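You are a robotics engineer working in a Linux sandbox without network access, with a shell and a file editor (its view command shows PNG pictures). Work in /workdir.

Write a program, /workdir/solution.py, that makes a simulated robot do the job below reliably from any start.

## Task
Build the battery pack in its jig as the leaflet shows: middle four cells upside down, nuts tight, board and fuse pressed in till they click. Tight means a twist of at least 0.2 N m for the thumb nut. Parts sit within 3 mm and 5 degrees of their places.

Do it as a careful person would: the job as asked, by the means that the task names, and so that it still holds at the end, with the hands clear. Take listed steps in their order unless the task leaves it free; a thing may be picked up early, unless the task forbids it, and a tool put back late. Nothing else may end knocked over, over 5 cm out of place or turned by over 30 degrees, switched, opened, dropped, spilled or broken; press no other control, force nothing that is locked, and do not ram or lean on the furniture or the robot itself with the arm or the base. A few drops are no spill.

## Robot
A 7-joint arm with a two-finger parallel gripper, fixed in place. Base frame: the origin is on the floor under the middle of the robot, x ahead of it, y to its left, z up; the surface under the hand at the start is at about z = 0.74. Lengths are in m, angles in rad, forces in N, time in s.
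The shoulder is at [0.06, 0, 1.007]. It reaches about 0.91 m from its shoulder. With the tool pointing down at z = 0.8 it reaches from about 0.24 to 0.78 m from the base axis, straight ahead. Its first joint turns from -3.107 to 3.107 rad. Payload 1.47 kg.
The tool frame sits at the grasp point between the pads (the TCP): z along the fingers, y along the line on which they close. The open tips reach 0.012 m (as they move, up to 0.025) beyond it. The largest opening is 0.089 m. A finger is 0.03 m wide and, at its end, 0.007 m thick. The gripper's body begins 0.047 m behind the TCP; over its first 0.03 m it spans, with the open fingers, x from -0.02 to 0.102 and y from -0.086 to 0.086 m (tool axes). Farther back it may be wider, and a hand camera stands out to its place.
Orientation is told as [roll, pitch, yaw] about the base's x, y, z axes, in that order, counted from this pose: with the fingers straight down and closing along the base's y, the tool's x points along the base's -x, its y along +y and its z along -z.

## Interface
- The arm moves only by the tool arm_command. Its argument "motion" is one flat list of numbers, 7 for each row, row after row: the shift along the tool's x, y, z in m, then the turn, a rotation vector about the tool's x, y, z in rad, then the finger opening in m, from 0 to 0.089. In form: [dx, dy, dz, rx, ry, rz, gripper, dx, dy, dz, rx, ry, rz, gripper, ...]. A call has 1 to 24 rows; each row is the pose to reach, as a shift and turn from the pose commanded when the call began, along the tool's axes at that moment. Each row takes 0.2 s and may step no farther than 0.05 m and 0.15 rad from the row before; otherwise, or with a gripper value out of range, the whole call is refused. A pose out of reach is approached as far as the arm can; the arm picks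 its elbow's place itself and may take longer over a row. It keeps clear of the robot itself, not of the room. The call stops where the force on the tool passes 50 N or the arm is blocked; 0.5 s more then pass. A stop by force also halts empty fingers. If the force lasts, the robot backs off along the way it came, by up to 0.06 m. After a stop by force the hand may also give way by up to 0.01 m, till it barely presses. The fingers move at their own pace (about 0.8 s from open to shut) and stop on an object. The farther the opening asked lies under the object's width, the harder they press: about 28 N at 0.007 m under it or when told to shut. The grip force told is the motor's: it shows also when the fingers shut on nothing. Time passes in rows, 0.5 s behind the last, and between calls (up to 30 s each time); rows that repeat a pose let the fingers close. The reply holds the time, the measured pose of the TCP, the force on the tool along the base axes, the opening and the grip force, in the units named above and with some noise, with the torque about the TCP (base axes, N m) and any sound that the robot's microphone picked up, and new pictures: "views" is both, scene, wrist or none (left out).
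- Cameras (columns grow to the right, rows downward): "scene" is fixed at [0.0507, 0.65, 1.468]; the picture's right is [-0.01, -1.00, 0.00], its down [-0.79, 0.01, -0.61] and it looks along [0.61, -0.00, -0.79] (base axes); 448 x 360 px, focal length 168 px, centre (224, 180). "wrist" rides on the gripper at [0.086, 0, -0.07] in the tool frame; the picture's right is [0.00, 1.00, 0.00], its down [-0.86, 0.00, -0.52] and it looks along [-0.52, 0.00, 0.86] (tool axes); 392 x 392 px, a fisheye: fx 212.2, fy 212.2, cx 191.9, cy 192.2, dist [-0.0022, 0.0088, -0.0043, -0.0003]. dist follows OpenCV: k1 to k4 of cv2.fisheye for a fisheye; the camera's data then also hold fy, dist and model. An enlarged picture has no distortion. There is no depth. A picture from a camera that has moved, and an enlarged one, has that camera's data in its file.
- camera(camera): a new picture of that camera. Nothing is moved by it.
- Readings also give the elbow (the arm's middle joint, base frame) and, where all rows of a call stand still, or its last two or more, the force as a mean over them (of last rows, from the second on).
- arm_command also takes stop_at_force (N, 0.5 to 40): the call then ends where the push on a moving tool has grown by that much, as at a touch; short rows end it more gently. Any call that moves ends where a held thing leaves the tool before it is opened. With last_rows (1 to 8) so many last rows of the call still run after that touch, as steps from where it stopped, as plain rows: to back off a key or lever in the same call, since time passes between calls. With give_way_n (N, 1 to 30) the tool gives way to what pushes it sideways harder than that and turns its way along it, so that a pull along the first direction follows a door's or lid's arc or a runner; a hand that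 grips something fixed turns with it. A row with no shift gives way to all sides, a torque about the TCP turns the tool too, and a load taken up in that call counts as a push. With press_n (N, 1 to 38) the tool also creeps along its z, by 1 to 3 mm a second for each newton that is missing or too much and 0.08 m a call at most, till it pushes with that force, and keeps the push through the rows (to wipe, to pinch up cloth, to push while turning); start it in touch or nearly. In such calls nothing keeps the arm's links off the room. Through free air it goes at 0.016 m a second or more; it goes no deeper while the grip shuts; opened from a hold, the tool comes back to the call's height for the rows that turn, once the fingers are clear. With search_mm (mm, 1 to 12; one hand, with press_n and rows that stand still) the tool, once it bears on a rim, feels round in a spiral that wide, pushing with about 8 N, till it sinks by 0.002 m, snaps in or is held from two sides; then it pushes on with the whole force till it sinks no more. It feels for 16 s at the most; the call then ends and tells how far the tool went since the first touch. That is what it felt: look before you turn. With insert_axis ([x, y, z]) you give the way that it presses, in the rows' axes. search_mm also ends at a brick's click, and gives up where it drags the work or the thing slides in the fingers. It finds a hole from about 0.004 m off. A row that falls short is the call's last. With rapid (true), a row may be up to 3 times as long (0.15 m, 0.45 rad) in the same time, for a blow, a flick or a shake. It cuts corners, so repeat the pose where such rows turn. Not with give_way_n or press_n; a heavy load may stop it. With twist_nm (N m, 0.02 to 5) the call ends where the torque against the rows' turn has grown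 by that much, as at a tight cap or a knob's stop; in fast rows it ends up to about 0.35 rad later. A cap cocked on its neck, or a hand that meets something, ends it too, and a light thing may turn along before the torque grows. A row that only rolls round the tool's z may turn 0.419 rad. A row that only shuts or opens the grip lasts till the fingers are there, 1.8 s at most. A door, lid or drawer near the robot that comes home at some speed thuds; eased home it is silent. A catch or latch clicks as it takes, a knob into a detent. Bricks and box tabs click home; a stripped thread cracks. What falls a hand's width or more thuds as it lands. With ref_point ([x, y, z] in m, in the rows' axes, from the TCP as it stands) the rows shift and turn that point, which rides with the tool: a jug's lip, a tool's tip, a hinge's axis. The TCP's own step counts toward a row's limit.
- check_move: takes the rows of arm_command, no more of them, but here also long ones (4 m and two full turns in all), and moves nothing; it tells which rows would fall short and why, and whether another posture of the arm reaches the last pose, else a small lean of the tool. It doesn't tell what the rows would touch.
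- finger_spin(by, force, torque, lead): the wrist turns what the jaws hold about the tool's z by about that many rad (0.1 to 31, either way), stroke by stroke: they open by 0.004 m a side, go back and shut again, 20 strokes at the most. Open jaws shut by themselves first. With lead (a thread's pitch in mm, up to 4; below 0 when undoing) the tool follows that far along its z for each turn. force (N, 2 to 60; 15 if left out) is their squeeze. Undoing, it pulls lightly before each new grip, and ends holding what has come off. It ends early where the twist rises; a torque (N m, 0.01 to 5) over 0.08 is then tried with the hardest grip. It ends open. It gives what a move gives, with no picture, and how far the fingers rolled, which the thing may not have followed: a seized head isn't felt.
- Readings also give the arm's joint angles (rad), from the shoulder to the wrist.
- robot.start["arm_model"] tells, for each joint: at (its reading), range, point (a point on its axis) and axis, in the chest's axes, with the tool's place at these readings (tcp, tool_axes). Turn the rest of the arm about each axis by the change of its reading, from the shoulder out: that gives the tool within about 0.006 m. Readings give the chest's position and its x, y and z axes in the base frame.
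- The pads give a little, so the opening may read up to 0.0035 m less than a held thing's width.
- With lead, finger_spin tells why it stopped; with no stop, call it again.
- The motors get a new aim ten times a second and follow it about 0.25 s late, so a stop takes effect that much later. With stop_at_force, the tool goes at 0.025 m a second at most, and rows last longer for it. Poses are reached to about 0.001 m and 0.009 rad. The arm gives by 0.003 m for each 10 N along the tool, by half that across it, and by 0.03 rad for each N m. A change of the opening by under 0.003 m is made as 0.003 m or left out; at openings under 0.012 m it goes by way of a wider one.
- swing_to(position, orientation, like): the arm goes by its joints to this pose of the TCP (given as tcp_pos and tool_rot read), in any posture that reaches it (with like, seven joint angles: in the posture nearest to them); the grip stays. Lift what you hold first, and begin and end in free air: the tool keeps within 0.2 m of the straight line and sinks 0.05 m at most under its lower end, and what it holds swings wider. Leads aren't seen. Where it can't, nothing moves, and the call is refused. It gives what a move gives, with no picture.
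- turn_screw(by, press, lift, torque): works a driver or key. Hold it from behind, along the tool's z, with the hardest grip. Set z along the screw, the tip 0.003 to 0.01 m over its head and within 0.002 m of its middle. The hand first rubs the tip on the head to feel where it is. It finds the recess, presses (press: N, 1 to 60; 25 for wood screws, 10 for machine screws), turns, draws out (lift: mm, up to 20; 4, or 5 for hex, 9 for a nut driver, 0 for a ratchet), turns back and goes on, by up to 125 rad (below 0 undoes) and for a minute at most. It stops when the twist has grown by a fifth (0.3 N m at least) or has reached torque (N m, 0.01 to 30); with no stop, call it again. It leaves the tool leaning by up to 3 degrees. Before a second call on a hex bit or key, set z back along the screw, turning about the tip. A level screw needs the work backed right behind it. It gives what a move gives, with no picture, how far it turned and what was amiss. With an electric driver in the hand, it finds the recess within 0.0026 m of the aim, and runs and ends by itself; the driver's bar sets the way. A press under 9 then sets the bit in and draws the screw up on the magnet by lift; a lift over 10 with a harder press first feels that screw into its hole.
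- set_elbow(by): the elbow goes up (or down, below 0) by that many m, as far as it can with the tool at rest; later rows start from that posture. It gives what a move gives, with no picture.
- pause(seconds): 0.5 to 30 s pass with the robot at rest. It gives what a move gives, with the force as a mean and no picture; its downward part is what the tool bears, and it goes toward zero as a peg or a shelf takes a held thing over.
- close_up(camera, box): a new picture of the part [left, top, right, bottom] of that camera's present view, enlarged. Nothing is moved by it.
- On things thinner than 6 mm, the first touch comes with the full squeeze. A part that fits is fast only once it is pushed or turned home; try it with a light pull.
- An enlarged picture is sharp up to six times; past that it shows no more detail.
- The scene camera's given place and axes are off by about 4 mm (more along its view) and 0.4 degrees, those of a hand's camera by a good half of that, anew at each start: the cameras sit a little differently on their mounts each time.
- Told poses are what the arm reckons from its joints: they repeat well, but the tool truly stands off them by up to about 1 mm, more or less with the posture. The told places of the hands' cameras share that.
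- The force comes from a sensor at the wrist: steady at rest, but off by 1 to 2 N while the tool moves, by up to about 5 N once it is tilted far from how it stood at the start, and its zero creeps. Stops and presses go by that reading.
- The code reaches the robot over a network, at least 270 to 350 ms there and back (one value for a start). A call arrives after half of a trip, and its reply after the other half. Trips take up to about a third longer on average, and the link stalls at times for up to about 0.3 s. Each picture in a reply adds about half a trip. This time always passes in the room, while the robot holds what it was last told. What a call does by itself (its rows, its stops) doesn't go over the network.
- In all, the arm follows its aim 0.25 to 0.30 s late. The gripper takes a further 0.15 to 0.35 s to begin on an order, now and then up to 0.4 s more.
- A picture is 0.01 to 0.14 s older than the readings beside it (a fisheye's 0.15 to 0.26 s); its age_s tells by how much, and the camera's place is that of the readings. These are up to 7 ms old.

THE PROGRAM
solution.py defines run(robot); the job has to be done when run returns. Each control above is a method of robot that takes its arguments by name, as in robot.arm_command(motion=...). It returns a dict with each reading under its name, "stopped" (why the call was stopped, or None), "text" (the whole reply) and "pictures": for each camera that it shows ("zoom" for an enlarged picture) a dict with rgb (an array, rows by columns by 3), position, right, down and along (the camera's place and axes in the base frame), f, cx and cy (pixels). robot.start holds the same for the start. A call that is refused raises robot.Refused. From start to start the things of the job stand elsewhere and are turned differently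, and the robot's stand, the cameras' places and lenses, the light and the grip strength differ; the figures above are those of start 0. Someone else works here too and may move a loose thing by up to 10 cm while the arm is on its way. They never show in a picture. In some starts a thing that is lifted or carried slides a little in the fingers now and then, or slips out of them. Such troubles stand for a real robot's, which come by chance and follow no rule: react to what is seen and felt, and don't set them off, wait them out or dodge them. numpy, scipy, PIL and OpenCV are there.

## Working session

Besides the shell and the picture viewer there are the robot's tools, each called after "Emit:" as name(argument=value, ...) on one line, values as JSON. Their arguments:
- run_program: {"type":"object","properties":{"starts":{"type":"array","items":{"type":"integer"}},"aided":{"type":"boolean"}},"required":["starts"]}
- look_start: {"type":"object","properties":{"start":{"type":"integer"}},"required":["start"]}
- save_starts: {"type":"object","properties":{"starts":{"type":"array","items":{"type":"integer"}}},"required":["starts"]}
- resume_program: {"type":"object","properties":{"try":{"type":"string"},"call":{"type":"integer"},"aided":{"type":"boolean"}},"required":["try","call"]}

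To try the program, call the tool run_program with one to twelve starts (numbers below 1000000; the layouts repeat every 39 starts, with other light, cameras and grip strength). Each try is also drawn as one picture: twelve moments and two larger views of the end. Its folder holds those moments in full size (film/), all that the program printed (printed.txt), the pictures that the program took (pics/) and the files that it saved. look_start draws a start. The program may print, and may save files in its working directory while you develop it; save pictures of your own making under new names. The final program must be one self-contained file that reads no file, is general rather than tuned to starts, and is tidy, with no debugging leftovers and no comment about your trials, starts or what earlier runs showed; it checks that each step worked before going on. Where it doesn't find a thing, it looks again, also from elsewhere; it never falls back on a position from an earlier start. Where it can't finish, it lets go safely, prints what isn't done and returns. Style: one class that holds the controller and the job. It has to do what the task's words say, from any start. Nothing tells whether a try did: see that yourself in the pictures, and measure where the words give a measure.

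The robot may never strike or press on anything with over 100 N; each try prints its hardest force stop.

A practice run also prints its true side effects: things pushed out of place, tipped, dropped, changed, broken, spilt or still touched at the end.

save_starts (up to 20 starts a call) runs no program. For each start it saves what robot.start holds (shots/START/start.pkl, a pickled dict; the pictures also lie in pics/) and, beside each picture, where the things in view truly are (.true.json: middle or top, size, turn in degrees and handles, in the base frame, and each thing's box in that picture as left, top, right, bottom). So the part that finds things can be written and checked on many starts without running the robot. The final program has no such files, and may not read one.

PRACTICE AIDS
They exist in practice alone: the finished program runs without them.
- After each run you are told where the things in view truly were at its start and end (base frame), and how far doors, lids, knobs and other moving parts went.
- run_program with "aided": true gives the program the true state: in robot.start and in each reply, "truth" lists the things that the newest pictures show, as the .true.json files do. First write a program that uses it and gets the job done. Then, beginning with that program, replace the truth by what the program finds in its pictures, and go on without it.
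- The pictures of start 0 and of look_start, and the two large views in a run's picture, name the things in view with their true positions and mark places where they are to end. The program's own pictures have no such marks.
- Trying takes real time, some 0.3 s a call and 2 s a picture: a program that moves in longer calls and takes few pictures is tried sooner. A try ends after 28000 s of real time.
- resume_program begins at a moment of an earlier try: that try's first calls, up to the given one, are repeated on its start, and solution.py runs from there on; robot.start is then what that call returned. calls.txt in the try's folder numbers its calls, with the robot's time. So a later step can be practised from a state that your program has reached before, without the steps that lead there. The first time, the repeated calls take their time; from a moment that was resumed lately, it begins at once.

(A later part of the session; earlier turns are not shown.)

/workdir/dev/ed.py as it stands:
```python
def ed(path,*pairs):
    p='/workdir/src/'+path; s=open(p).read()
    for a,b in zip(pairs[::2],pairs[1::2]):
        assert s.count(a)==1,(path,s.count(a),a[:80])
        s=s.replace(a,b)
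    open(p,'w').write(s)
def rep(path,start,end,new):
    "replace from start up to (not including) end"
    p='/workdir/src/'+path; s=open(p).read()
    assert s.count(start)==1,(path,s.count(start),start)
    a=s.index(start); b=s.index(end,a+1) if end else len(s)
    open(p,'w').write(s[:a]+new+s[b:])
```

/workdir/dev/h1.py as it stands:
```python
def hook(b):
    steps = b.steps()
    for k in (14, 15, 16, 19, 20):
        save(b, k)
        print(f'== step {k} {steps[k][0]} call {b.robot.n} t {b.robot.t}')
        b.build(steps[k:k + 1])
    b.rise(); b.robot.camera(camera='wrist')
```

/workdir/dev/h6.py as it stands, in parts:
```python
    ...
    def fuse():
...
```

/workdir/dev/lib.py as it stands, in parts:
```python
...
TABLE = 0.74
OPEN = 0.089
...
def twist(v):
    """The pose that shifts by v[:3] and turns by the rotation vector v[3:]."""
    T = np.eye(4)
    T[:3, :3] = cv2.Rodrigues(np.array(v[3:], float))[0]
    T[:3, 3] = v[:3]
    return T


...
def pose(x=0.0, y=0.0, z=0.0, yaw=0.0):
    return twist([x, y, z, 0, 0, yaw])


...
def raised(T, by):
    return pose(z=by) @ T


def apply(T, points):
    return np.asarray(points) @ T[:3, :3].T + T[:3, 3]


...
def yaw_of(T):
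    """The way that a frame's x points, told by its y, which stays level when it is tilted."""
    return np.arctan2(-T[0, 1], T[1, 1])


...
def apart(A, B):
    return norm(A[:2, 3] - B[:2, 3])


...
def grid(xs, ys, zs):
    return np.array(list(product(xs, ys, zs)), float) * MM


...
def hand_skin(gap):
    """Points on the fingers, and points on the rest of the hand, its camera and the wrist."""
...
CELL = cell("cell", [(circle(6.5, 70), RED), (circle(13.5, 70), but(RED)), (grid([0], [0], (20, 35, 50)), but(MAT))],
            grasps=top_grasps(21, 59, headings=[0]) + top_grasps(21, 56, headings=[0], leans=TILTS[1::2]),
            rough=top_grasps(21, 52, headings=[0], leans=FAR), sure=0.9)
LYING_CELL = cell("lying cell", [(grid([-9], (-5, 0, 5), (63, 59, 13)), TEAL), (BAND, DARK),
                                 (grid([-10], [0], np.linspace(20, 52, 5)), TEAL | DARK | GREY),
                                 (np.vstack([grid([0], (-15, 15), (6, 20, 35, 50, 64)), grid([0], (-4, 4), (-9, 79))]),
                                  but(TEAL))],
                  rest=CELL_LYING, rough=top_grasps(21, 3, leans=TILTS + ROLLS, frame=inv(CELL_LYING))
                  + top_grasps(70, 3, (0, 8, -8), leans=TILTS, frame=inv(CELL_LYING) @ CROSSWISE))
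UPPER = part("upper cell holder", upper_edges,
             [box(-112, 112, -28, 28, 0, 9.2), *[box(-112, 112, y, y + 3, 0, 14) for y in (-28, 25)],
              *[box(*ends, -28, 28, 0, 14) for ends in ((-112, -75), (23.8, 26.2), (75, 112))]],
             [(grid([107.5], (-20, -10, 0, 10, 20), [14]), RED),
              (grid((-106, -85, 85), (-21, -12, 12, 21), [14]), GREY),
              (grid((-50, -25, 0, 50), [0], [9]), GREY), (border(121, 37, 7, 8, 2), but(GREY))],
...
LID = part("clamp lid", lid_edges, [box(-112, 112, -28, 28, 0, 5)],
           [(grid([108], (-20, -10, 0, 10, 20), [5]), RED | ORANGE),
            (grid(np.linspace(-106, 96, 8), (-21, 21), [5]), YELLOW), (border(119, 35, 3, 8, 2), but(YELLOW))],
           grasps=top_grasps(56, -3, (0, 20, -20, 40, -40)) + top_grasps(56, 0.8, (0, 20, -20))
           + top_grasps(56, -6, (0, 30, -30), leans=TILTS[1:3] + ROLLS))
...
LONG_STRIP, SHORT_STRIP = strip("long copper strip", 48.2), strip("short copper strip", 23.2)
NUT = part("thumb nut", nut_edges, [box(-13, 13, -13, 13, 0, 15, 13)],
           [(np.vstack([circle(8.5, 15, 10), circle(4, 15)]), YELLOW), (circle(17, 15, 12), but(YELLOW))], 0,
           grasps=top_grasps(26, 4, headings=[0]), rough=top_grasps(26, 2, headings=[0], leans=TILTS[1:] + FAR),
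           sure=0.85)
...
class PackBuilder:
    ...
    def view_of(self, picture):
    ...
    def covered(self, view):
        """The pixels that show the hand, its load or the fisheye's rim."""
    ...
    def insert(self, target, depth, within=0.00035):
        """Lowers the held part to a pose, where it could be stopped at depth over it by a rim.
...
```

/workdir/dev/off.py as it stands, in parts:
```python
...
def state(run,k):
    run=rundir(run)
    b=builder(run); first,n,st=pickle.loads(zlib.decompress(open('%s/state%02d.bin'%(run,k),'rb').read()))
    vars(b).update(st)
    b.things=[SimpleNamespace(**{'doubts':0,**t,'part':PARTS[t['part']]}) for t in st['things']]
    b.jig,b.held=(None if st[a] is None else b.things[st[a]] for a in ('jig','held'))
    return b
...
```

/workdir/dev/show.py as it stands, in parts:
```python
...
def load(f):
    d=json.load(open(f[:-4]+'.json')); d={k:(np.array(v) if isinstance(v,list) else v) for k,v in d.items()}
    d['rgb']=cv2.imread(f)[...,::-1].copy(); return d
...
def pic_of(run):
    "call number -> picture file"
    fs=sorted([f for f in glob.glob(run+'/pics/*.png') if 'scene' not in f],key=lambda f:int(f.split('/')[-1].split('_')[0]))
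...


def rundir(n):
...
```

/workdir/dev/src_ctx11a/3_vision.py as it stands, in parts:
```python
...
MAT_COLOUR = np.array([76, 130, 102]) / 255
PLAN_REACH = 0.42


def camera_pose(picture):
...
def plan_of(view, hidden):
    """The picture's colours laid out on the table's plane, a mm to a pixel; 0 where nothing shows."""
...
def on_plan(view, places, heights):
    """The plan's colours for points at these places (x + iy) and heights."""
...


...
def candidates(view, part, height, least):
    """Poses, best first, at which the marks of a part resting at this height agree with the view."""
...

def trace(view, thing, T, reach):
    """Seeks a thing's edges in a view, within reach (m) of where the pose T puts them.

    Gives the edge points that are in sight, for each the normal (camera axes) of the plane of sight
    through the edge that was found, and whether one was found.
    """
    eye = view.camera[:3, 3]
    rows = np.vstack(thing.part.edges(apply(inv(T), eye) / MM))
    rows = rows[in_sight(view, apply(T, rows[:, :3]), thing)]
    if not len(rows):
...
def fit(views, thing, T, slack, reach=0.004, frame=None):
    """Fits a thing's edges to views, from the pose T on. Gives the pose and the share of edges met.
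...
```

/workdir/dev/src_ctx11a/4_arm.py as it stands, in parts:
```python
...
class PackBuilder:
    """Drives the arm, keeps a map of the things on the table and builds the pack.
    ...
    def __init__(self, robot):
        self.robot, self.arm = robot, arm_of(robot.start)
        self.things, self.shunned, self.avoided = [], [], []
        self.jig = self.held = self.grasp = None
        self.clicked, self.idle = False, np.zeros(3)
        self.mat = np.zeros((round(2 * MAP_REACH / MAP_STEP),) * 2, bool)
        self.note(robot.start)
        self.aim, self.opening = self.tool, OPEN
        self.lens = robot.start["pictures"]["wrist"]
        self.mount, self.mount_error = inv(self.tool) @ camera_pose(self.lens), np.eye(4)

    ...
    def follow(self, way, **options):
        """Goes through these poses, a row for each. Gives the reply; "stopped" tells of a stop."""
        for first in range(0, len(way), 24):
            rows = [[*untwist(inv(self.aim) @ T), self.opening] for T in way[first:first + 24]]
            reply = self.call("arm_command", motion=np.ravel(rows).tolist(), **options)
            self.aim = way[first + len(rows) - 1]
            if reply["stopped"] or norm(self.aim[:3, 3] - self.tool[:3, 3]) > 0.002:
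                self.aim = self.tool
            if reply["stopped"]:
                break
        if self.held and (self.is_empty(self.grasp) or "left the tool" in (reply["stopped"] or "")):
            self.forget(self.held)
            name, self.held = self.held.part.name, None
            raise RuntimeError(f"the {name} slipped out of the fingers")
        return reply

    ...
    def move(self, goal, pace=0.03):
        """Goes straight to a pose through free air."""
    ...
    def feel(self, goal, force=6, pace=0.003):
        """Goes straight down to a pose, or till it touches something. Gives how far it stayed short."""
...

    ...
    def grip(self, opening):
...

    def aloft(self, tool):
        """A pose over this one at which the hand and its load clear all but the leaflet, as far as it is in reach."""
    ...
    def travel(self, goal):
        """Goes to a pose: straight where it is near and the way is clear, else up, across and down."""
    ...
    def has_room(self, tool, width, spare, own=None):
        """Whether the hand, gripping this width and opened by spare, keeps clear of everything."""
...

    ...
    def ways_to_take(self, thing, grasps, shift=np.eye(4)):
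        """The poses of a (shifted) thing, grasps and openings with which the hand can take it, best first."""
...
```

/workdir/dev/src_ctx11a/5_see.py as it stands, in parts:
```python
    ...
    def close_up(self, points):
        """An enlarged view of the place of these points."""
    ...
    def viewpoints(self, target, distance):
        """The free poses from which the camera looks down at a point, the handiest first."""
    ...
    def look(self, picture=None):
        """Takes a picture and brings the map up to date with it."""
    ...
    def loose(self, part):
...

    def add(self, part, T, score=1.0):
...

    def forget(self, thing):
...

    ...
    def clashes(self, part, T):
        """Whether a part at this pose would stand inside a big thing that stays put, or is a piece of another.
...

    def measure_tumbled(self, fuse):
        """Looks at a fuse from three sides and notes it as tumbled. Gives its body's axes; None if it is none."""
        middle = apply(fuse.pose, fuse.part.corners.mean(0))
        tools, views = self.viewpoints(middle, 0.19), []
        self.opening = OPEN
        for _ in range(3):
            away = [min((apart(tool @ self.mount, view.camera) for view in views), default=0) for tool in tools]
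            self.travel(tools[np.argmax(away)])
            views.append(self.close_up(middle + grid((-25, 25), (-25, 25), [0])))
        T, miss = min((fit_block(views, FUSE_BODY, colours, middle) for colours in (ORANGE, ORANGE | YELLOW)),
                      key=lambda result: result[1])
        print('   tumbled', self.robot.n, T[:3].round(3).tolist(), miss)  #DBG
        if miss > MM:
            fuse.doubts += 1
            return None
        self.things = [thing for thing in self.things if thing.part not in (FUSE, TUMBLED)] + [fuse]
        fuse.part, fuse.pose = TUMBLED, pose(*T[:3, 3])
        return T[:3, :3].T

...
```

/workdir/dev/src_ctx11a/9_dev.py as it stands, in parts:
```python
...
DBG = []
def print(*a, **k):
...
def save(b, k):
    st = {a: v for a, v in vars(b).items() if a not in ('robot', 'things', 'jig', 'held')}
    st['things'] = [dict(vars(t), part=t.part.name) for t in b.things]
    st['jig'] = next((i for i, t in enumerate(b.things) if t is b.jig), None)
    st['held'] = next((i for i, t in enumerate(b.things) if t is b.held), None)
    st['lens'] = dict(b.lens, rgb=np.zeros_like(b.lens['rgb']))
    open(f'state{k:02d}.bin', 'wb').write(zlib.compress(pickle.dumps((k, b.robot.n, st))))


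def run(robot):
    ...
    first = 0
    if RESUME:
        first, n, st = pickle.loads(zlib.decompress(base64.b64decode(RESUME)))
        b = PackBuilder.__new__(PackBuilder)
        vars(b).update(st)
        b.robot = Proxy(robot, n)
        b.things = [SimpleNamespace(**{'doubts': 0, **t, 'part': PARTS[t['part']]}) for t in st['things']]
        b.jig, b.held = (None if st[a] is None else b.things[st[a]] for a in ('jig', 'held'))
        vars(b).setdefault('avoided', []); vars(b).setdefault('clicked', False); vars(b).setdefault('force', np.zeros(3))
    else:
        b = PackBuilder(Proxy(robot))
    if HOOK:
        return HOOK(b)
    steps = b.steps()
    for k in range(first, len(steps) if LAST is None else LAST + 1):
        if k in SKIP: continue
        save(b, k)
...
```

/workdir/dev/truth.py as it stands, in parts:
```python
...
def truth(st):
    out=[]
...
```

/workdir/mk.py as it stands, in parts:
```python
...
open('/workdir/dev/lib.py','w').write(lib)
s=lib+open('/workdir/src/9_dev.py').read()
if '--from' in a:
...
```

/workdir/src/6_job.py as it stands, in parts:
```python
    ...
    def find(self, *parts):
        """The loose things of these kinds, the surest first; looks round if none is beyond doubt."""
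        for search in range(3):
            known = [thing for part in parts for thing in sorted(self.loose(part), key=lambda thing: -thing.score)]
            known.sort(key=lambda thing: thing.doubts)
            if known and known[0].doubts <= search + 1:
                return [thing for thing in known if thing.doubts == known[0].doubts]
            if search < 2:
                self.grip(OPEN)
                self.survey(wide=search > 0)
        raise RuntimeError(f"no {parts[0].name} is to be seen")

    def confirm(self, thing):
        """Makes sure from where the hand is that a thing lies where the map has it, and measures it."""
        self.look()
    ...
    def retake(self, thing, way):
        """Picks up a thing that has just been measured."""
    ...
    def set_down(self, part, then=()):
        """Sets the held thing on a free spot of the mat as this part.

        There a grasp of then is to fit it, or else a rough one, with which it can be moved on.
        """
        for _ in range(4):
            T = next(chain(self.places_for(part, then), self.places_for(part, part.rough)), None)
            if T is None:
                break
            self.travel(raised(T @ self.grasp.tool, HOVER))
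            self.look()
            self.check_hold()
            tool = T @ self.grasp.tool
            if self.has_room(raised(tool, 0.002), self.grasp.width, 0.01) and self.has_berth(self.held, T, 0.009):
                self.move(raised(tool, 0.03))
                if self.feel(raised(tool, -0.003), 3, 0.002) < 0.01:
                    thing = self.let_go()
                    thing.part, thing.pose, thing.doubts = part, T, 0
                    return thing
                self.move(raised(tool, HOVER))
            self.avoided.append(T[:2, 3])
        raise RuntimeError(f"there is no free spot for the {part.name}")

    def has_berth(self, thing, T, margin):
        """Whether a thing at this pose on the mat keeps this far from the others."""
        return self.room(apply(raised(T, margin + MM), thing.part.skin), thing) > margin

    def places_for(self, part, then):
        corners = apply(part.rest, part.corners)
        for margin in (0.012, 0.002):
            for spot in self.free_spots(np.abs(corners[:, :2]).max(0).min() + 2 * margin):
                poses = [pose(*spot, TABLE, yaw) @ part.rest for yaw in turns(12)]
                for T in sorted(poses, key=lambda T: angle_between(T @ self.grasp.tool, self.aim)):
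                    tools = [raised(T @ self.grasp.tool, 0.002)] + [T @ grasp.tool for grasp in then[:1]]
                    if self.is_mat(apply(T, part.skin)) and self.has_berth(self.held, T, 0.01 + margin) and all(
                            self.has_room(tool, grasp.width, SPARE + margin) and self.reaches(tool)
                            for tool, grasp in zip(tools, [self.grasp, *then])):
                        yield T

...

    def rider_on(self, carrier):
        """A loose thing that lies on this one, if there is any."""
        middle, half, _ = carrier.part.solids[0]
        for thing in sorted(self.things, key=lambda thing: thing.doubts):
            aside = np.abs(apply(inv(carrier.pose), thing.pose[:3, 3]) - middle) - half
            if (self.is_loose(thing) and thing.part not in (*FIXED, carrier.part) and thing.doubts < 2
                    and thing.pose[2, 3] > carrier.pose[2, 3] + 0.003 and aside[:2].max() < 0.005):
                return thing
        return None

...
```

```bash
cd /workdir/dev && cat > e.py <<'EOF'
from ed import *
ed('3_vision.py','''def trace(view, thing, T, reach):
''','''def agreement(views, part, poses):
    """How well a part's marks show their colours in all the views, for each of these poses."""
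    score = np.clip(poses[:, 2, :3] @ part.rest[2, :3], 0, 1)
    for view, (points, colours) in product(views, part.marks):
        x, y, z = np.moveaxis(poses[:, :3, :3] @ points.T + poses[:, :3, 3:], 1, 0)
        score = score * (0.1 + 0.9 * (on_plan(view, x + 1j * y, z) & colours > 0).mean(1))
    return score


def perches(views, part, near):
    """Poses at which a part that leans or lies high up, near a pose, agrees best with these views."""
    starts = [(score, T) for view, height in product(views, np.arange(0.01, 0.11, 0.015))
              for score, T in candidates(view, part, TABLE + height, 0.15)[:5] if apart(T, near) < 0.2]
    random, middle, found = np.random.default_rng(0), pose(*part.corners.mean(0)), []
    steps = [np.array([middle @ twist(step) @ inv(middle) for step in random.normal(0, size, (60, 6)) * PERCHED])
             for size in np.geomspace(2, 0.15, 14)]
    for _, T in sorted(starts, key=lambda start: -start[0])[:30]:
        poses = T[None]
        for step in steps:
            poses = np.vstack([poses, *(poses[:, None] @ step)])
            poses = poses[np.argsort(-agreement(views, part, poses))[:5]]
        found.append(poses[0])
    return sorted(found, key=lambda T: -agreement(views, part, T[None])[0])[:8]


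def trace(view, thing, T, reach):
''','''PLAN_REACH = 0.42
''','''PLAN_REACH = 0.42
PERCHED = [0.005, 0.005, 0.005, 0.1, 0.1, 0.1]
''')
EOF
python3 e.py; cd ..; ./build.sh lib; cd dev; cat show.py | head -60; cat > t3.py <<'EOF'
from off import *
b=state('38.128',13); r=rundir('38.128'); P=pic_of(r)
b.things=[t for t in b.things if t.part is not UPPER]; b.gap=0.089
def view(n):
    v=b.view_of(load(P[n])); v.plan=plan_of(v,b.covered(v)); return v
for ns in ((344,346,348),(341,346,348),(346,348)):
  views=[view(n) for n in ns]
  for part in (UPPER,LYING_CELL,LID,SHORT_STRIP):
    t0=time.time(); found=perches(views,part,b.jig.pose); t1=time.time()
    th=SimpleNamespace(part=part)
    res=[fit(views,th,T,PERCHED,0.005) for T in found]
    print(ns,part.name,round(t1-t0,1),round(time.time()-t1,1))
    for T0,(T,s) in list(zip(found,res))[:4]: print('   ',round(agreement(views,part,T0[None])[0],3),round(s,2),apply(T,part.corners.mean(0)),np.degrees(yaw_of(T)).round(),np.degrees(np.arccos((T@inv(part.rest))[2,2])).round())
EOF
python3 t3.py
```

```text
2097 solution.py
import sys,pickle,cv2,numpy as np
def grid(ims,out,cols,scale=1.0,labels=None):
    ims=[cv2.resize(np.ascontiguousarray(i[...,::-1]) if i.ndim==3 else cv2.cvtColor(i,cv2.COLOR_GRAY2BGR),None,fx=scale,fy=scale,interpolation=cv2.INTER_CUBIC if scale>1 else cv2.INTER_AREA) for i in ims]
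    H=max(i.shape[0] for i in ims);W=max(i.shape[1] for i in ims)
    M=np.zeros(((len(ims)+cols-1)//cols*H,cols*W,3),np.uint8)
    for k,i in enumerate(ims):
        if labels: cv2.putText(i,str(labels[k]),(3,14),0,0.5,(255,0,255),1)
        M[k//cols*H:k//cols*H+i.shape[0],k%cols*W:k%cols*W+i.shape[1]]=i
    cv2.imwrite(out,M)
if __name__=='__main__':
    L=pickle.load(open(sys.argv[1]+'/log.pkl','rb'))
    sel=sys.argv[4:]
    idx=[i for i,e in enumerate(L) if e['tag'] in sel or str(i) in sel or sel==['all']]
    grid([L[i]['pic']['rgb'] for i in idx],'/workdir/pics/a.png',int(sys.argv[2]),float(sys.argv[3]),[f"{i} {L[i]['tag']}" for i in idx])
import json,glob
def load(f):
    d=json.load(open(f[:-4]+'.json')); d={k:(np.array(v) if isinstance(v,list) else v) for k,v in d.items()}
    d['rgb']=cv2.imread(f)[...,::-1].copy(); return d
def loadrun(run): return [load(f) for f in sorted(glob.glob(run+'/pics/*.png'))]

def pic_of(run):
    "call number -> picture file"
    fs=sorted([f for f in glob.glob(run+'/pics/*.png') if 'scene' not in f],key=lambda f:int(f.split('/')[-1].split('_')[0]))
    ns=[int(l.split()[0]) for l in open(run+'/log.txt') if l[0]!='#' and l.split()[1] in('camera','close_up') and "'scene'" not in l]
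    d=dict(zip(ns[::-1],fs[::-1])); d.setdefault(0,fs[0]); return d


def rundir(n):
    "8 or '8.1' -> run folder"
    a=str(n).split('.')
    return sorted(glob.glob('/workdir/runs/%03d_start%s'%(int(a[0]),a[1] if len(a)>1 else '*')))[0]
(344, 346, 348) upper cell holder 0.6 0.4
    0.474 0.84 [ 0.587 -0.318  0.813] -108.0 23.0
    0.444 0.82 [ 0.587 -0.318  0.813] -108.0 23.0
    0.442 0.82 [ 0.587 -0.318  0.812] -108.0 22.0
    0.439 0.79 [ 0.587 -0.318  0.811] -108.0 22.0
(344, 346, 348) lying cell 0.6 0.2
    0.113 0.2 [ 0.587 -0.25   0.76 ] 96.0 13.0
    0.11 0.27 [ 0.585 -0.252  0.76 ] 100.0 16.0
    0.091 0.33 [ 0.577 -0.244  0.76 ] -73.0 26.0
    0.084 0.0 [ 0.591 -0.129  0.747] -84.0 34.0
(344, 346, 348) clamp lid 0.8 0.3
    0.133 0.18 [ 0.54  -0.444  0.757] 94.0 10.0
    0.119 0.19 [ 0.543 -0.439  0.762] 95.0 19.0
    0.109 0.19 [ 0.543 -0.436  0.771] 94.0 5.0
    0.087 0.13 [ 0.506 -0.406  0.755] 138.0 17.0
(344, 346, 348) short copper strip 0.8 0.2
    1.0 0.87 [ 0.527 -0.326  0.749] -1.0 3.0
    1.0 0.88 [ 0.527 -0.325  0.75 ] -1.0 1.0
    1.0 0.88 [ 0.527 -0.325  0.75 ] -2.0 1.0
    1.0 0.88 [ 0.527 -0.326  0.749] -1.0 3.0
(341, 346, 348) upper cell holder 0.7 0.4
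    0.316 0.63 [ 0.583 -0.316  0.814] -107.0 23.0
    0.302 0.85 [ 0.586 -0.317  0.814] -107.0 23.0
    0.299 0.85 [ 0.586 -0.317  0.814] -107.0 23.0
    0.296 0.6 [ 0.587 -0.315  0.81 ] -107.0 19.0
(341, 346, 348) lying cell 0.6 0.3
    0.32 0.65 [ 0.798 -0.287  0.776] 65.0 12.0
    0.029 0.26 [ 0.583 -0.244  0.813] 108.0 32.0
    0.028 0.33 [ 0.587 -0.244  0.812] 111.0 32.0
    0.026 0.35 [ 0.581 -0.244  0.813] 98.0 36.0
(341, 346, 348) clamp lid 0.8 0.4
    0.026 0.09 [ 0.503 -0.391  0.758] 138.0 20.0
    0.02 0.08 [ 0.499 -0.379  0.788] 151.0 35.0
    0.018 0.04 [ 0.43  -0.265  0.735] -31.0 22.0
    0.017 0.1 [ 0.546 -0.323  0.752] -174.0 9.0
(341, 346, 348) short copper strip 0.8 0.2
    0.807 0.92 [ 0.528 -0.325  0.751] -2.0 4.0
    0.807 0.91 [ 0.528 -0.324  0.751] -1.0 4.0
    0.807 0.54 [ 0.527 -0.325  0.752] 89.0 1.0
    0.807 0.91 [ 0.528 -0.324  0.751] -1.0 4.0
(346, 348) upper cell holder 0.4 0.3
    0.925 0.7 [ 0.584 -0.317  0.813] -106.0 23.0
    0.924 0.69 [ 0.584 -0.317  0.813] -106.0 23.0
    0.916 0.56 [ 0.59  -0.312  0.808] -108.0 17.0
    0.892 0.59 [ 0.585 -0.315  0.812] -106.0 21.0
(346, 348) lying cell 0.4 0.2
    0.184 0.0 [ 0.591 -0.128  0.747] -83.0 17.0
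    0.177 0.21 [ 0.585 -0.211  0.761] 77.0 22.0
    0.175 0.27 [ 0.58  -0.205  0.764] 70.0 18.0
    0.175 0.0 [ 0.585 -0.25   0.752] 98.0 27.0
(346, 348) clamp lid 0.6 0.2
    0.232 0.19 [ 0.543 -0.424  0.79 ] 91.0 12.0
    0.221 0.2 [ 0.545 -0.419  0.767] 93.0 8.0
    0.213 0.19 [ 0.546 -0.419  0.765] 91.0 2.0
    0.192 0.12 [ 0.504 -0.403  0.759] 138.0 17.0
(346, 348) short copper strip 0.6 0.2
    1.0 0.98 [ 0.527 -0.325  0.75 ] -0.0 1.0
    1.0 0.97 [ 0.527 -0.325  0.749] -2.0 2.0
    1.0 0.98 [ 0.527 -0.325  0.75 ] -1.0 1.0
    1.0 0.98 [ 0.527 -0.325  0.75 ] -1.0 1.0
```

```bash
cd /workdir/dev && cat > e.py <<'EOF'
from ed import *
ed('3_vision.py','''    """Poses at which a part that leans or lies high up, near a pose, agrees best with these views."""
''','''    """The poses, high up or leaning and near a given one, at which a part agrees best with these views."""
''')
ed('4_arm.py','''        self.jig = self.held = self.grasp = None
''','''        self.jig = self.held = self.grasp = self.lost = None
''','''            name, self.held = self.held.part.name, None
            raise RuntimeError(f"the {name} slipped out of the fingers")
''','''            self.lost, self.held = self.held, None
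            raise RuntimeError(f"the {self.lost.part.name} slipped out of the fingers")
''')
rep('5_see.py','    def measure_tumbled(self, fuse):','        T, miss = min(','''    def views_round(self, point, distance, take_view):
        """Takes views of a point from three sides, as far apart as they can be."""
        tools, views = self.viewpoints(point, distance), []
        self.opening = OPEN
        for _ in range(3):
            away = [min((apart(tool @ self.mount, view.camera) for view in views), default=0) for tool in tools]
            self.travel(tools[np.argmax(away)])
            views.append(take_view())
        return views

    def find_perched(self, part, near):
        """Looks round a pose for a part that has come to lie on something. Gives it, if it is new to the map."""
        views, middle = self.views_round(np.r_[near[:2, 3], TABLE + 0.04], 0.26, self.look), part.corners.mean(0)
        fits = [fit(views, SimpleNamespace(part=part), T, PERCHED, 0.005) for T in perches(views, part, near)]
        for T, share in sorted(fits, key=lambda result: -result[1]):
            known = any(norm(apply(T - thing.pose, middle)) < 0.015 for thing in self.loose(part))
            high = apply(T - part.rest, middle)[2] > TABLE + 0.006
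            print('   perched', self.robot.n, part.name, round(share, 2), apply(T, middle).round(3), np.degrees(np.arccos((T @ inv(part.rest))[2, 2])).round(), known, high, self.clashes(part, T))  #DBG
            if share > 0.65 and high and not known and not self.clashes(part, T):
                return self.add(part, T)
        return None

    def measure_tumbled(self, fuse):
        """Looks at a fuse from three sides and notes it as tumbled. Gives its body's axes; None if it is none."""
        middle = apply(fuse.pose, fuse.part.corners.mean(0))
        views = self.views_round(middle, 0.19, lambda: self.close_up(middle + grid((-25, 25), (-25, 25), [0])))
''')
ed('6_job.py','''            tool = T @ self.grasp.tool
            if self.has_room(raised(tool, 0.002), self.grasp.width, 0.01) and self.has_berth(self.held, T, 0.009):
                self.move(raised(tool, 0.03))
                if self.feel(raised(tool, -0.003), 3, 0.002) < 0.01:
''','''            tool = self.just_over(T)
            if self.has_room(tool, self.grasp.width, 0.01) and self.has_berth(self.held, T, 0.009):
                self.move(raised(tool, 0.028))
                if self.feel(raised(tool, -0.005), 3, 0.002) < 0.01:
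''','''    def has_berth(self, thing, T, margin):
''','''    def just_over(self, T):
        """The tool's pose that holds its load just over a pose on the mat, with the fingers clear of the mat."""
        tool = T @ self.grasp.tool
        return raised(tool, 0.002 + max(0, TABLE - apply(tool, hand_skin(self.grasp.width)[0])[:, 2].min()))

    def has_berth(self, thing, T, margin):
''','''tools = [raised(T @ self.grasp.tool, 0.002)] + [''','''tools = [self.just_over(T)] + [''',
'''    def rider_on(self, carrier):
''','''    def retrieve(self, lost):
        """Looks for a thing that has slipped. Where it has fallen onto others, it is set on the mat."""
        part = {CELL.name: LYING_CELL, NUT.name: NUT}.get(lost.part.name, lost.part)
        thing = self.find_perched(part, lost.pose)
        if thing:
            try:
                way = next(self.ways_to_take(thing, part.rough + part.grasps), None)
                if way is not None:
                    self.retake(thing, way)
            finally:
                if not self.held:
                    self.forget(thing)
        self.lost = None
        if self.held:
            self.set_down(part)

    def rider_on(self, carrier):
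''','''        self.grip(OPEN)
        self.look()

    def give_up''','''        self.grip(OPEN)
        self.look()
        if self.lost:
            self.retrieve(self.lost)

    def give_up''')
ed('9_dev.py',"vars(b).setdefault('avoided', []);","vars(b).setdefault('avoided', []); vars(b)['lost'] = None;",
"('robot', 'things', 'jig', 'held')}","('robot', 'things', 'jig', 'held', 'lost')}")
EOF
python3 e.py; cd ..; cat > dev/h_drop.py <<'EOF'
_put = PackBuilder.way_in
DONE = {}
def way_in(self, target, most=0.02):
    part = self.held.part
    rng = np.random.default_rng(int(abs(self.jig.pose[0, 3]) * 1e7) + self.robot.n)
    n = sum(t.in_pack for t in self.things)
    key = (part.name if 'cell' != part.name[-4:] else 'cell', n)
    wanted = DROP(part, n)
    if wanted and key not in DONE:
        DONE[key] = 1
        T = _put(self, target, most)[0]
        x, y = rng.uniform(-0.09, 0.09), rng.uniform(-0.025, 0.025)
        place = apply(self.jig.pose, [x, y, 0])
        T = pose(*place[:2], T[2, 3], rng.uniform(-0.3, 0.3)) @ pose(*-T[:3, 3]) @ T
        self.travel(self.aloft(T @ self.grasp.tool))
        print('DROP', part.name, round(x, 3), round(y, 3))
        opening = self.opening
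        held, self.held = self.held, None
        self.grip(self.grasp.width + 0.012)
        self.held = held
        pose_ = held.pose
        self.grip(opening)
    return _put(self, target, most)
PackBuilder.way_in = way_in
hook = None
EOF
(cat dev/h_drop.py; echo "DROP = lambda part, n: part in (UPPER, LID, LONG_STRIP, SHORT_STRIP, BOARD)") > dev/h1.py; (cat dev/h_drop.py; echo "DROP = lambda part, n: part in (CELL, LYING_CELL) and n in (2, 4, 6, 8, 10, 12)") > dev/h2.py; ./mk.py --from 38.128 13 --hook dev/h1.py
```

```text
resume 038_start128 call 323
ok 2192
```

```bash
cd /workdir && ./mk.py --hook dev/h1.py --last 20
```

```text
ok 2192
```

Emit:
run_program(starts=[120,125,128,132], aided=true)

```text
start 120: the program ran to its end; ended at 1009 s after 582 calls; force stops 0; side effects: none; picture: runs/039_start120/film.png
truly, at the start (base frame, m): round cell middle [0.16, 0.615, 0.779], turned -133.0 degrees; round cell middle [0.179, 0.577, 0.779], turned -86.0 degrees; round cell middle [0.199, 0.54, 0.779], turned -39.0 degrees; round cell middle [0.218, 0.502, 0.779], turned -132.0 degrees; round cell middle [0.198, 0.634, 0.779], turned -85.0 degrees; round cell middle [0.217, 0.596, 0.779], turned -38.0 degrees; round cell middle [0.236, 0.559, 0.779], turned -131.0 degrees; round cell middle [0.255, 0.522, 0.779], turned -84.0 degrees; round cell middle [0.235, 0.653, 0.779], turned -37.0 degrees; round cell middle [0.254, 0.616, 0.779], turned -130.0 degrees; round cell middle [0.273, 0.578, 0.779], turned -83.0 degrees; round cell middle [0.362, 0.525, 0.775], turned 51.0 degrees; upper cell holder middle [0.577, 0.045, 0.747], turned -58.0 degrees; long copper strip middle [0.317, 0.363, 0.75], turned -52.0 degrees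; short copper strip middle [0.638, 0.287, 0.75], turned -106.0 degrees; clamp lid middle [0.618, 0.171, 0.76], turned -53.0 degrees
truly, at the end (base frame, m): round cell middle [0.502, 0.329, 0.789], turned -136.0 degrees; round cell middle [0.503, 0.365, 0.789], turned 33.0 degrees; round cell middle [0.449, 0.382, 0.789], turned -34.0 degrees; round cell middle [0.449, 0.418, 0.789], turned -119.0 degrees; round cell middle [0.52, 0.347, 0.789], turned -96.0 degrees; round cell middle [0.467, 0.365, 0.789], turned -57.0 degrees; round cell middle [0.467, 0.4, 0.789], turned 148.0 degrees; round cell middle [0.414, 0.418, 0.789], turned -84.0 degrees; round cell middle [0.485, 0.347, 0.789], turned -33.0 degrees; round cell middle [0.485, 0.382, 0.789], turned 86.0 degrees; round cell middle [0.432, 0.399, 0.789], turned -78.0 degrees; round cell middle [0.432, 0.435, 0.789], turned 5.0 degrees; upper cell holder middle [0.559, 0.46, 0.747], turned -41.0 degrees; long copper strip middle [0.317, 0.363, 0.75], turned -52.0 degrees; short copper strip middle [0.638, 0.287, 0.75], turned -106.0 degrees; clamp lid middle [0.618, 0.171, 0.76], turned -53.0 degrees
[344] DROP upper cell holder 0.053 0.017
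[346] upper cell holder: the upper cell holder slipped out of the fingers
[390] upper cell holder: no upper cell holder is to be seen
[428] upper cell holder: no upper cell holder is to be seen
[466] upper cell holder: no upper cell holder is to be seen
[504] upper cell holder: no upper cell holder is to be seen
[542] upper cell holder: no upper cell holder is to be seen
[580] upper cell holder: no upper cell holder is to be seen
[582] == end call 582 t 1007.9 cpu 110

start 125: the program ran to its end; ended at 1253 s after 729 calls; force stops 0; side effects: none; picture: runs/039_start125/film.png
truly, at the start (base frame, m): round cell middle [0.147, 0.641, 0.779], turned -137.0 degrees; round cell middle [0.163, 0.602, 0.779], turned -90.0 degrees; round cell middle [0.18, 0.563, 0.779], turned -43.0 degrees; round cell middle [0.196, 0.524, 0.779], turned -136.0 degrees; round cell middle [0.186, 0.657, 0.779], turned -89.0 degrees; round cell middle [0.202, 0.618, 0.779], turned -42.0 degrees; round cell middle [0.218, 0.579, 0.779], turned -135.0 degrees; round cell middle [0.235, 0.54, 0.779], turned -88.0 degrees; round cell middle [0.225, 0.673, 0.779], turned -41.0 degrees; round cell middle [0.241, 0.634, 0.779], turned -134.0 degrees; round cell middle [0.257, 0.595, 0.779], turned -87.0 degrees; round cell middle [0.273, 0.557, 0.779], turned -40.0 degrees; upper cell holder middle [0.428, 0.116, 0.747], turned -45.0 degrees; long copper strip middle [0.055, 0.664, 0.75], turned -124.0 degrees; short copper strip middle [0.423, 0.463, 0.75], turned -122.0 degrees; clamp lid middle [0.573, 0.12, 0.76], turned -49.0 degrees
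truly, at the end (base frame, m): round cell middle [0.432, 0.329, 0.789], turned -138.0 degrees; round cell middle [0.432, 0.365, 0.789], turned 35.0 degrees; round cell middle [0.379, 0.382, 0.789], turned -34.0 degrees; round cell middle [0.449, 0.347, 0.789], turned -89.0 degrees; round cell middle [0.396, 0.365, 0.789], turned -62.0 degrees; round cell middle [0.343, 0.418, 0.789], turned -75.0 degrees; round cell middle [0.414, 0.347, 0.789], turned -40.0 degrees; round cell middle [0.414, 0.383, 0.789], turned 29.0 degrees; round cell middle [0.361, 0.4, 0.789], turned -85.0 degrees; upper cell holder middle [0.397, 0.383, 0.819], turned -45.0 degrees; long copper strip middle [0.379, 0.402, 0.834], turned -45.0 degrees; short copper strip middle [0.433, 0.347, 0.834], turned -44.0 degrees; clamp lid middle [0.324, 0.274, 0.742], turned -60.0 degrees; thumb nut middle [0.187, 0.42, 0.747], turned -33.0 degrees; thumb nut middle [0.209, 0.378, 0.747], turned -46.0 degrees; fused circuit board middle [0.704, 0.126, 0.749], turned 159.0 degrees
[334] DROP upper cell holder 0.01 -0.01
[336] upper cell holder: the upper cell holder slipped out of the fingers
[403] DROP long copper strip -0.045 0.018
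[405] long strip: the long copper strip slipped out of the fingers
[437] long strip: the fingers didn't close on the long copper strip
[470] DROP short copper strip 0.053 -0.005
[472] short strip: the short copper strip slipped out of the fingers
[516] DROP clamp lid 0.012 -0.003
[518] lid: the clamp lid slipped out of the fingers
[535] lid: the clamp lid doesn't look like one from near by
[544] lid: the clamp lid doesn't look like one from near by
[567] lid: the clamp lid doesn't look like one from near by
[696] lid: the clamp lid doesn't go in
[715] lid: the clamp lid doesn't look like one from near by
[724] lid: the clamp lid doesn't look like one from near by
[727] == end call 727 t 1252.1 cpu 94

start 128: the program ran to its end; ended at 948 s after 535 calls; force stops 0; side effects: none; picture: runs/039_start128/film.png
truly, at the start (base frame, m): round cell middle [0.517, 0.094, 0.779], turned -167.0 degrees; round cell middle [0.512, 0.053, 0.779], turned -120.0 degrees; round cell middle [0.507, 0.011, 0.779], turned -73.0 degrees; round cell middle [0.503, -0.031, 0.779], turned -166.0 degrees; round cell middle [0.559, 0.089, 0.779], turned -119.0 degrees; round cell middle [0.554, 0.048, 0.779], turned -72.0 degrees; round cell middle [0.549, 0.006, 0.779], turned -165.0 degrees; round cell middle [0.544, -0.036, 0.779], turned -118.0 degrees; round cell middle [0.765, 0.054, 0.775], turned -180.0 degrees; round cell middle [0.596, 0.043, 0.779], turned -164.0 degrees; round cell middle [0.591, 0.001, 0.779], turned -117.0 degrees; round cell middle [0.586, -0.041, 0.779], turned -70.0 degrees; upper cell holder middle [0.444, -0.549, 0.747], turned -77.0 degrees; long copper strip middle [0.419, -0.318, 0.75], turned 122.0 degrees; short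 copper strip middle [0.528, -0.324, 0.75], turned 180.0 degrees; clamp lid middle [0.548, -0.503, 0.76], turned -94.0 degrees
truly, at the end (base frame, m): round cell middle [0.587, -0.273, 0.789], turned -158.0 degrees; round cell middle [0.587, -0.248, 0.789], turned -131.0 degrees; round cell middle [0.612, -0.223, 0.789], turned -140.0 degrees; round cell middle [0.587, -0.173, 0.789], turned -161.0 degrees; round cell middle [0.612, -0.273, 0.789], turned -118.0 degrees; round cell middle [0.612, -0.248, 0.789], turned 25.0 degrees; round cell middle [0.587, -0.198, 0.789], turned -35.0 degrees; round cell middle [0.612, -0.173, 0.789], turned -141.0 degrees; round cell middle [0.612, -0.148, 0.789], turned 151.0 degrees; round cell middle [0.587, -0.223, 0.789], turned -29.0 degrees; round cell middle [0.612, -0.198, 0.789], turned 41.0 degrees; round cell middle [0.587, -0.148, 0.789], turned 58.0 degrees; upper cell holder middle [0.548, -0.175, 0.764], turned -90.0 degrees; long copper strip middle [0.419, -0.318, 0.75], turned 122.0 degrees; short copper strip middle [0.528, -0.324, 0.75], turned 180.0 degrees; clamp lid middle [0.548, -0.503, 0.76], turned -94.0 degrees
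[49] cell 2: the cell slipped out of the fingers
[357] DROP upper cell holder -0.024 -0.012
[359] upper cell holder: the upper cell holder slipped out of the fingers
[382] upper cell holder: the upper cell holder doesn't look like one from near by
[388] upper cell holder: the upper cell holder doesn't look like one from near by
[406] upper cell holder: the upper cell holder doesn't look like one from near by
[451] upper cell holder: the upper cell holder doesn't look like one from near by
[492] upper cell holder: no upper cell holder is to be seen
[532] upper cell holder: no upper cell holder is to be seen
[534] == end call 534 t 947.1 cpu 90

start 132: the program ran to its end; ended at 868 s after 487 calls; force stops 0; side effects: none; picture: runs/039_start132/film.png
truly, at the start (base frame, m): round cell middle [0.157, 0.631, 0.779], turned -143.0 degrees; round cell middle [0.17, 0.591, 0.779], turned -96.0 degrees; round cell middle [0.182, 0.551, 0.779], turned -49.0 degrees; round cell middle [0.255, 0.321, 0.775], turned -80.0 degrees; round cell middle [0.198, 0.643, 0.779], turned -95.0 degrees; round cell middle [0.21, 0.603, 0.779], turned -48.0 degrees; round cell middle [0.222, 0.563, 0.779], turned -141.0 degrees; round cell middle [0.234, 0.523, 0.779], turned -94.0 degrees; round cell middle [0.317, 0.702, 0.775], turned 113.0 degrees; round cell middle [0.25, 0.615, 0.779], turned -140.0 degrees; round cell middle [0.262, 0.575, 0.779], turned -93.0 degrees; round cell middle [0.327, 0.49, 0.775], turned -56.0 degrees; upper cell holder middle [0.588, 0.045, 0.747], turned -54.0 degrees; long copper strip middle [0.38, 0.3, 0.75], turned 166.0 degrees; short copper strip middle [0.529, 0.223, 0.75], turned -132.0 degrees; clamp lid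 middle [0.665, 0.103, 0.76], turned -44.0 degrees
truly, at the end (base frame, m): round cell middle [0.503, 0.328, 0.789], turned -138.0 degrees; round cell middle [0.485, 0.346, 0.789], turned -78.0 degrees; round cell middle [0.467, 0.364, 0.789], turned -56.0 degrees; round cell middle [0.414, 0.416, 0.789], turned -85.0 degrees; round cell middle [0.52, 0.346, 0.789], turned -114.0 degrees; round cell middle [0.503, 0.364, 0.789], turned 85.0 degrees; round cell middle [0.449, 0.382, 0.789], turned 34.0 degrees; round cell middle [0.432, 0.4, 0.789], turned -169.0 degrees; upper cell holder middle [0.467, 0.381, 0.819], turned -45.0 degrees; long copper strip middle [0.449, 0.4, 0.834], turned -45.0 degrees; short copper strip middle [0.529, 0.223, 0.75], turned -132.0 degrees; clamp lid middle [0.665, 0.103, 0.76], turned -44.0 degrees; thumb nut middle [0.282, 0.375, 0.747], turned -63.0 degrees; fused circuit board middle [0.737, 0.132, 0.749], turned -45.0 degrees; flat fuse middle [0.637, 0.238, 0.742], turned 30.0 degrees; lower cell holder middle [0.467, 0.381, 0.794], turned -45.0 degrees
[341] DROP upper cell holder 0.017 -0.001
[343] upper cell holder: the upper cell holder slipped out of the fingers
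[396] DROP long copper strip 0.073 0.002
[398] long strip: the long copper strip slipped out of the fingers
[443] short strip: there is no room to take the short copper strip
[449] short strip: there is no room to take the short copper strip
[455] short strip: there is no room to take the short copper strip
[461] short strip: there is no room to take the short copper strip
[467] short strip: there is no room to take the short copper strip
[473] short strip: there is no room to take the short copper strip
[479] short strip: there is no room to take the short copper strip
[482] == end call 482 t 867.3 cpu 72
```

```bash
cd /workdir && for s in 120 125 128 132; do echo "== $s"; grep -E "DROP|perched|measure|^\S.*: " runs/039_start$s/dbg.txt | awk '/perched/{k=$2; if(k==p && c++>0) next; if(k!=p)c=1; p=k} {print}' | cut -c1-170 | tail -32; done; cat > dev/tr.py <<'EOF'
import sys,pickle; sys.path.insert(0,'/workdir/dev')
from show import *
r=rundir(sys.argv[1]); f=open(r+'/truth.pkl','rb'); last={}
while True:
    try: n,t=pickle.load(f)
    except EOFError: break
    t=t['things'] if isinstance(t,dict) else t
    for x in t:
        if any(a in x['name'] for a in sys.argv[3:]) and n>=int(sys.argv[2]):
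            k=(tuple(x['centre']),x.get('tilt'))
            if last.get(x['name'])!=k: print(n,x['name'],x['centre'],'yaw',x.get('yaw'),'tilt',x.get('tilt'))
            last[x['name']]=k
EOF
python3 dev/tr.py 39.120 344 upper;  python3 dev/tr.py 39.128 357 upper; python3 dev/tr.py 39.125 516 "clamp"; python3 dev/tr.py 39.132 396 copper
```

```text
== 120
DROP upper cell holder 0.053 0.017
upper cell holder: the upper cell holder slipped out of the fingers
   perched 354 upper cell holder 0.26 [0.559 0.421 0.764] 20.0 False True False
upper cell holder: no upper cell holder is to be seen
upper cell holder: no upper cell holder is to be seen
upper cell holder: no upper cell holder is to be seen
upper cell holder: no upper cell holder is to be seen
upper cell holder: no upper cell holder is to be seen
upper cell holder: no upper cell holder is to be seen
== 125
DROP upper cell holder 0.01 -0.01
upper cell holder: the upper cell holder slipped out of the fingers
   perched 344 upper cell holder 0.93 [0.327 0.324 0.747] 0.0 True False False
DROP long copper strip -0.045 0.018
long strip: the long copper strip slipped out of the fingers
   perched 413 long copper strip 0.86 [0.379 0.429 0.835] 5.0 False True False
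long strip: the fingers didn't close on the long copper strip
DROP short copper strip 0.053 -0.005
short strip: the short copper strip slipped out of the fingers
   perched 480 short copper strip 1.0 [0.408 0.256 0.749] 1.0 True False False
DROP clamp lid 0.012 -0.003
lid: the clamp lid slipped out of the fingers
   perched 526 clamp lid 1.0 [0.327 0.292 0.744] 1.0 False False False
  [530] measure clamp lid share 0.51 change [-0.1  0.  -0. ] [ 0.  -0.  -0.2] at [0.3238 0.3011 0.7605] | vs clamp lid [-3.2 10.1 18.5] tilt 0
  [535] measure clamp lid share 0.43 change [-10.3  10.9 -18. ] [-0. -0.  0.] at [0.3173 0.3022 0.7425] | vs clamp lid [-9.7 11.2  0.5] tilt 0
lid: the clamp lid doesn't look like one from near by
  [541] measure clamp lid share 1.00 change [ -1.   -0.3 -18. ] [0. 0. 0.] at [0.3266 0.291  0.7425] | vs clamp lid [-0.4 -0.   0.5] tilt 0
  [544] measure clamp lid share 0.42 change [ -8.5   7.3 -18. ] [-0.  -0.   1.2] at [0.3178 0.3015 0.7425] | vs clamp lid [-9.2 10.5  0.5] tilt 0
lid: the clamp lid doesn't look like one from near by
  [562] measure clamp lid share 0.55 change [ -0.3  -7.5 -18. ] [ 0.  -0.   0.9] at [0.3218 0.2964 0.7425] | vs clamp lid [-5.2  5.4  0.5] tilt 0
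  [567] measure clamp lid share 0.41 change [ -7.9   6.9 -18. ] [-0.  -0.   1.3] at [0.3176 0.3017 0.7425] | vs clamp lid [-9.4 10.7  0.5] tilt 0
lid: the clamp lid doesn't look like one from near by
  [608] measure clamp lid share 0.54 change [ -3.6   1.8 -18. ] [-0.   0.  -0.7] at [0.3219 0.2966 0.7425] | vs clamp lid [-5.1  5.6  0.5] tilt 0
  [613] measure clamp lid share 0.54 change [ 0.1 -0.1  0. ] [-0. -0.  0.] at [0.322  0.2965 0.7425] | vs clamp lid [-5.   5.5  0.5] tilt 0
lid: the clamp lid doesn't go in
  [712] measure clamp lid share 0.58 change [ -2.6   4.2 -18. ] [-0.  -0.   0.2] at [0.3202 0.2801 0.7425] | vs clamp lid [-3.8  6.1  0.5] tilt 0
  [715] measure clamp lid share 0.46 change [ -2.8   8.3 -18. ] [-0.  -0.  -1.2] at [0.3174 0.2849 0.7425] | vs clamp lid [-6.6 10.9  0.5] tilt 0
lid: the clamp lid doesn't look like one from near by
  [721] measure clamp lid share 0.57 change [  0.2   3.8 -18. ] [-0.  -0.  -1.2] at [0.3204 0.2803 0.7425] | vs clamp lid [-3.6  6.3  0.5] tilt 0
  [724] measure clamp lid share 0.41 change [ -3.8   9.8 -18. ] [-0.  -0.  -1.2] at [0.3166 0.2863 0.7425] | vs clamp lid [-7.4 12.3  0.5] tilt 0
lid: the clamp lid doesn't look like one from near by
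== 128
cell 2: the cell slipped out of the fingers
   perched 58 lying cell 0.27 [ 0.598 -0.131  0.76 ] 3.0 False True True
DROP upper cell holder -0.024 -0.012
upper cell holder: the upper cell holder slipped out of the fingers
   perched 367 upper cell holder 0.82 [ 0.547 -0.176  0.763] 40.0 False True False
  [382] measure upper cell holder share 0.28 change [ 0.9 -2.1 -0. ] [-0.   0.   0.7] at [ 0.5346 -0.1747  0.747 ] | vs upper cell h [-13.4   0.3 -17. ] tilt 40
upper cell holder: the upper cell holder doesn't look like one from near by
  [388] measure upper cell holder share 0.26 change [ 1.5 -1.9  0. ] [-0.   0.   1.2] at [ 0.5352 -0.1745  0.747 ] | vs upper cell h [-12.8   0.5 -17. ] tilt 40
upper cell holder: the upper cell holder doesn't look like one from near by
  [406] measure upper cell holder share 0.24 change [ 1.4 -1.9 -0. ] [-0.   0.   1.2] at [ 0.5352 -0.1745  0.747 ] | vs upper cell h [-12.8   0.5 -17. ] tilt 40
upper cell holder: the upper cell holder doesn't look like one from near by
  [451] measure upper cell holder share 0.27 change [ 0.2 -1.7 -0. ] [0.  0.  0.8] at [ 0.534  -0.1743  0.747 ] | vs upper cell h [-14.    0.7 -17. ] tilt 40
upper cell holder: the upper cell holder doesn't look like one from near by
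upper cell holder: no upper cell holder is to be seen
upper cell holder: no upper cell holder is to be seen
== 132
DROP upper cell holder 0.017 -0.001
upper cell holder: the upper cell holder slipped out of the fingers
   perched 351 upper cell holder 0.71 [0.479 0.369 0.846] 2.0 False True False
DROP long copper strip 0.073 0.002
long strip: the long copper strip slipped out of the fingers
   perched 406 long copper strip 0.9 [0.52  0.334 0.846] 12.0 False True False
short strip: there is no room to take the short copper strip
short strip: there is no room to take the short copper strip
short strip: there is no room to take the short copper strip
short strip: there is no room to take the short copper strip
short strip: there is no room to take the short copper strip
short strip: there is no room to take the short copper strip
short strip: there is no room to take the short copper strip
348 upper cell holder [0.559, 0.46, 0.747] yaw -41.0 tilt 180
361 upper cell holder [0.548, -0.175, 0.764] yaw -90.0 tilt 40
520 clamp lid [0.327, 0.291, 0.742] yaw -51.0 tilt 0
620 clamp lid [0.401, 0.377, 0.856] yaw -45.0 tilt 0
698 clamp lid [0.401, 0.378, 0.877] yaw -45.0 tilt 0
701 clamp lid [0.324, 0.275, 0.802] yaw -60.0 tilt 0
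702 clamp lid [0.324, 0.275, 0.803] yaw -60.0 tilt 0
709 clamp lid [0.324, 0.274, 0.742] yaw -60.0 tilt 0
400 long copper strip [0.52, 0.334, 0.846] yaw -58.0 tilt 12
400 short copper strip [0.529, 0.223, 0.75] yaw -132.0 tilt 0
415 long copper strip [0.38, 0.281, 0.81] yaw -60.0 tilt 0
416 long copper strip [0.38, 0.28, 0.81] yaw -60.0 tilt 0
424 long copper strip [0.38, 0.281, 0.75] yaw -60.0 tilt 0
433 long copper strip [0.448, 0.399, 0.845] yaw -45.0 tilt 0
439 long copper strip [0.449, 0.4, 0.834] yaw -45.0 tilt 0
```

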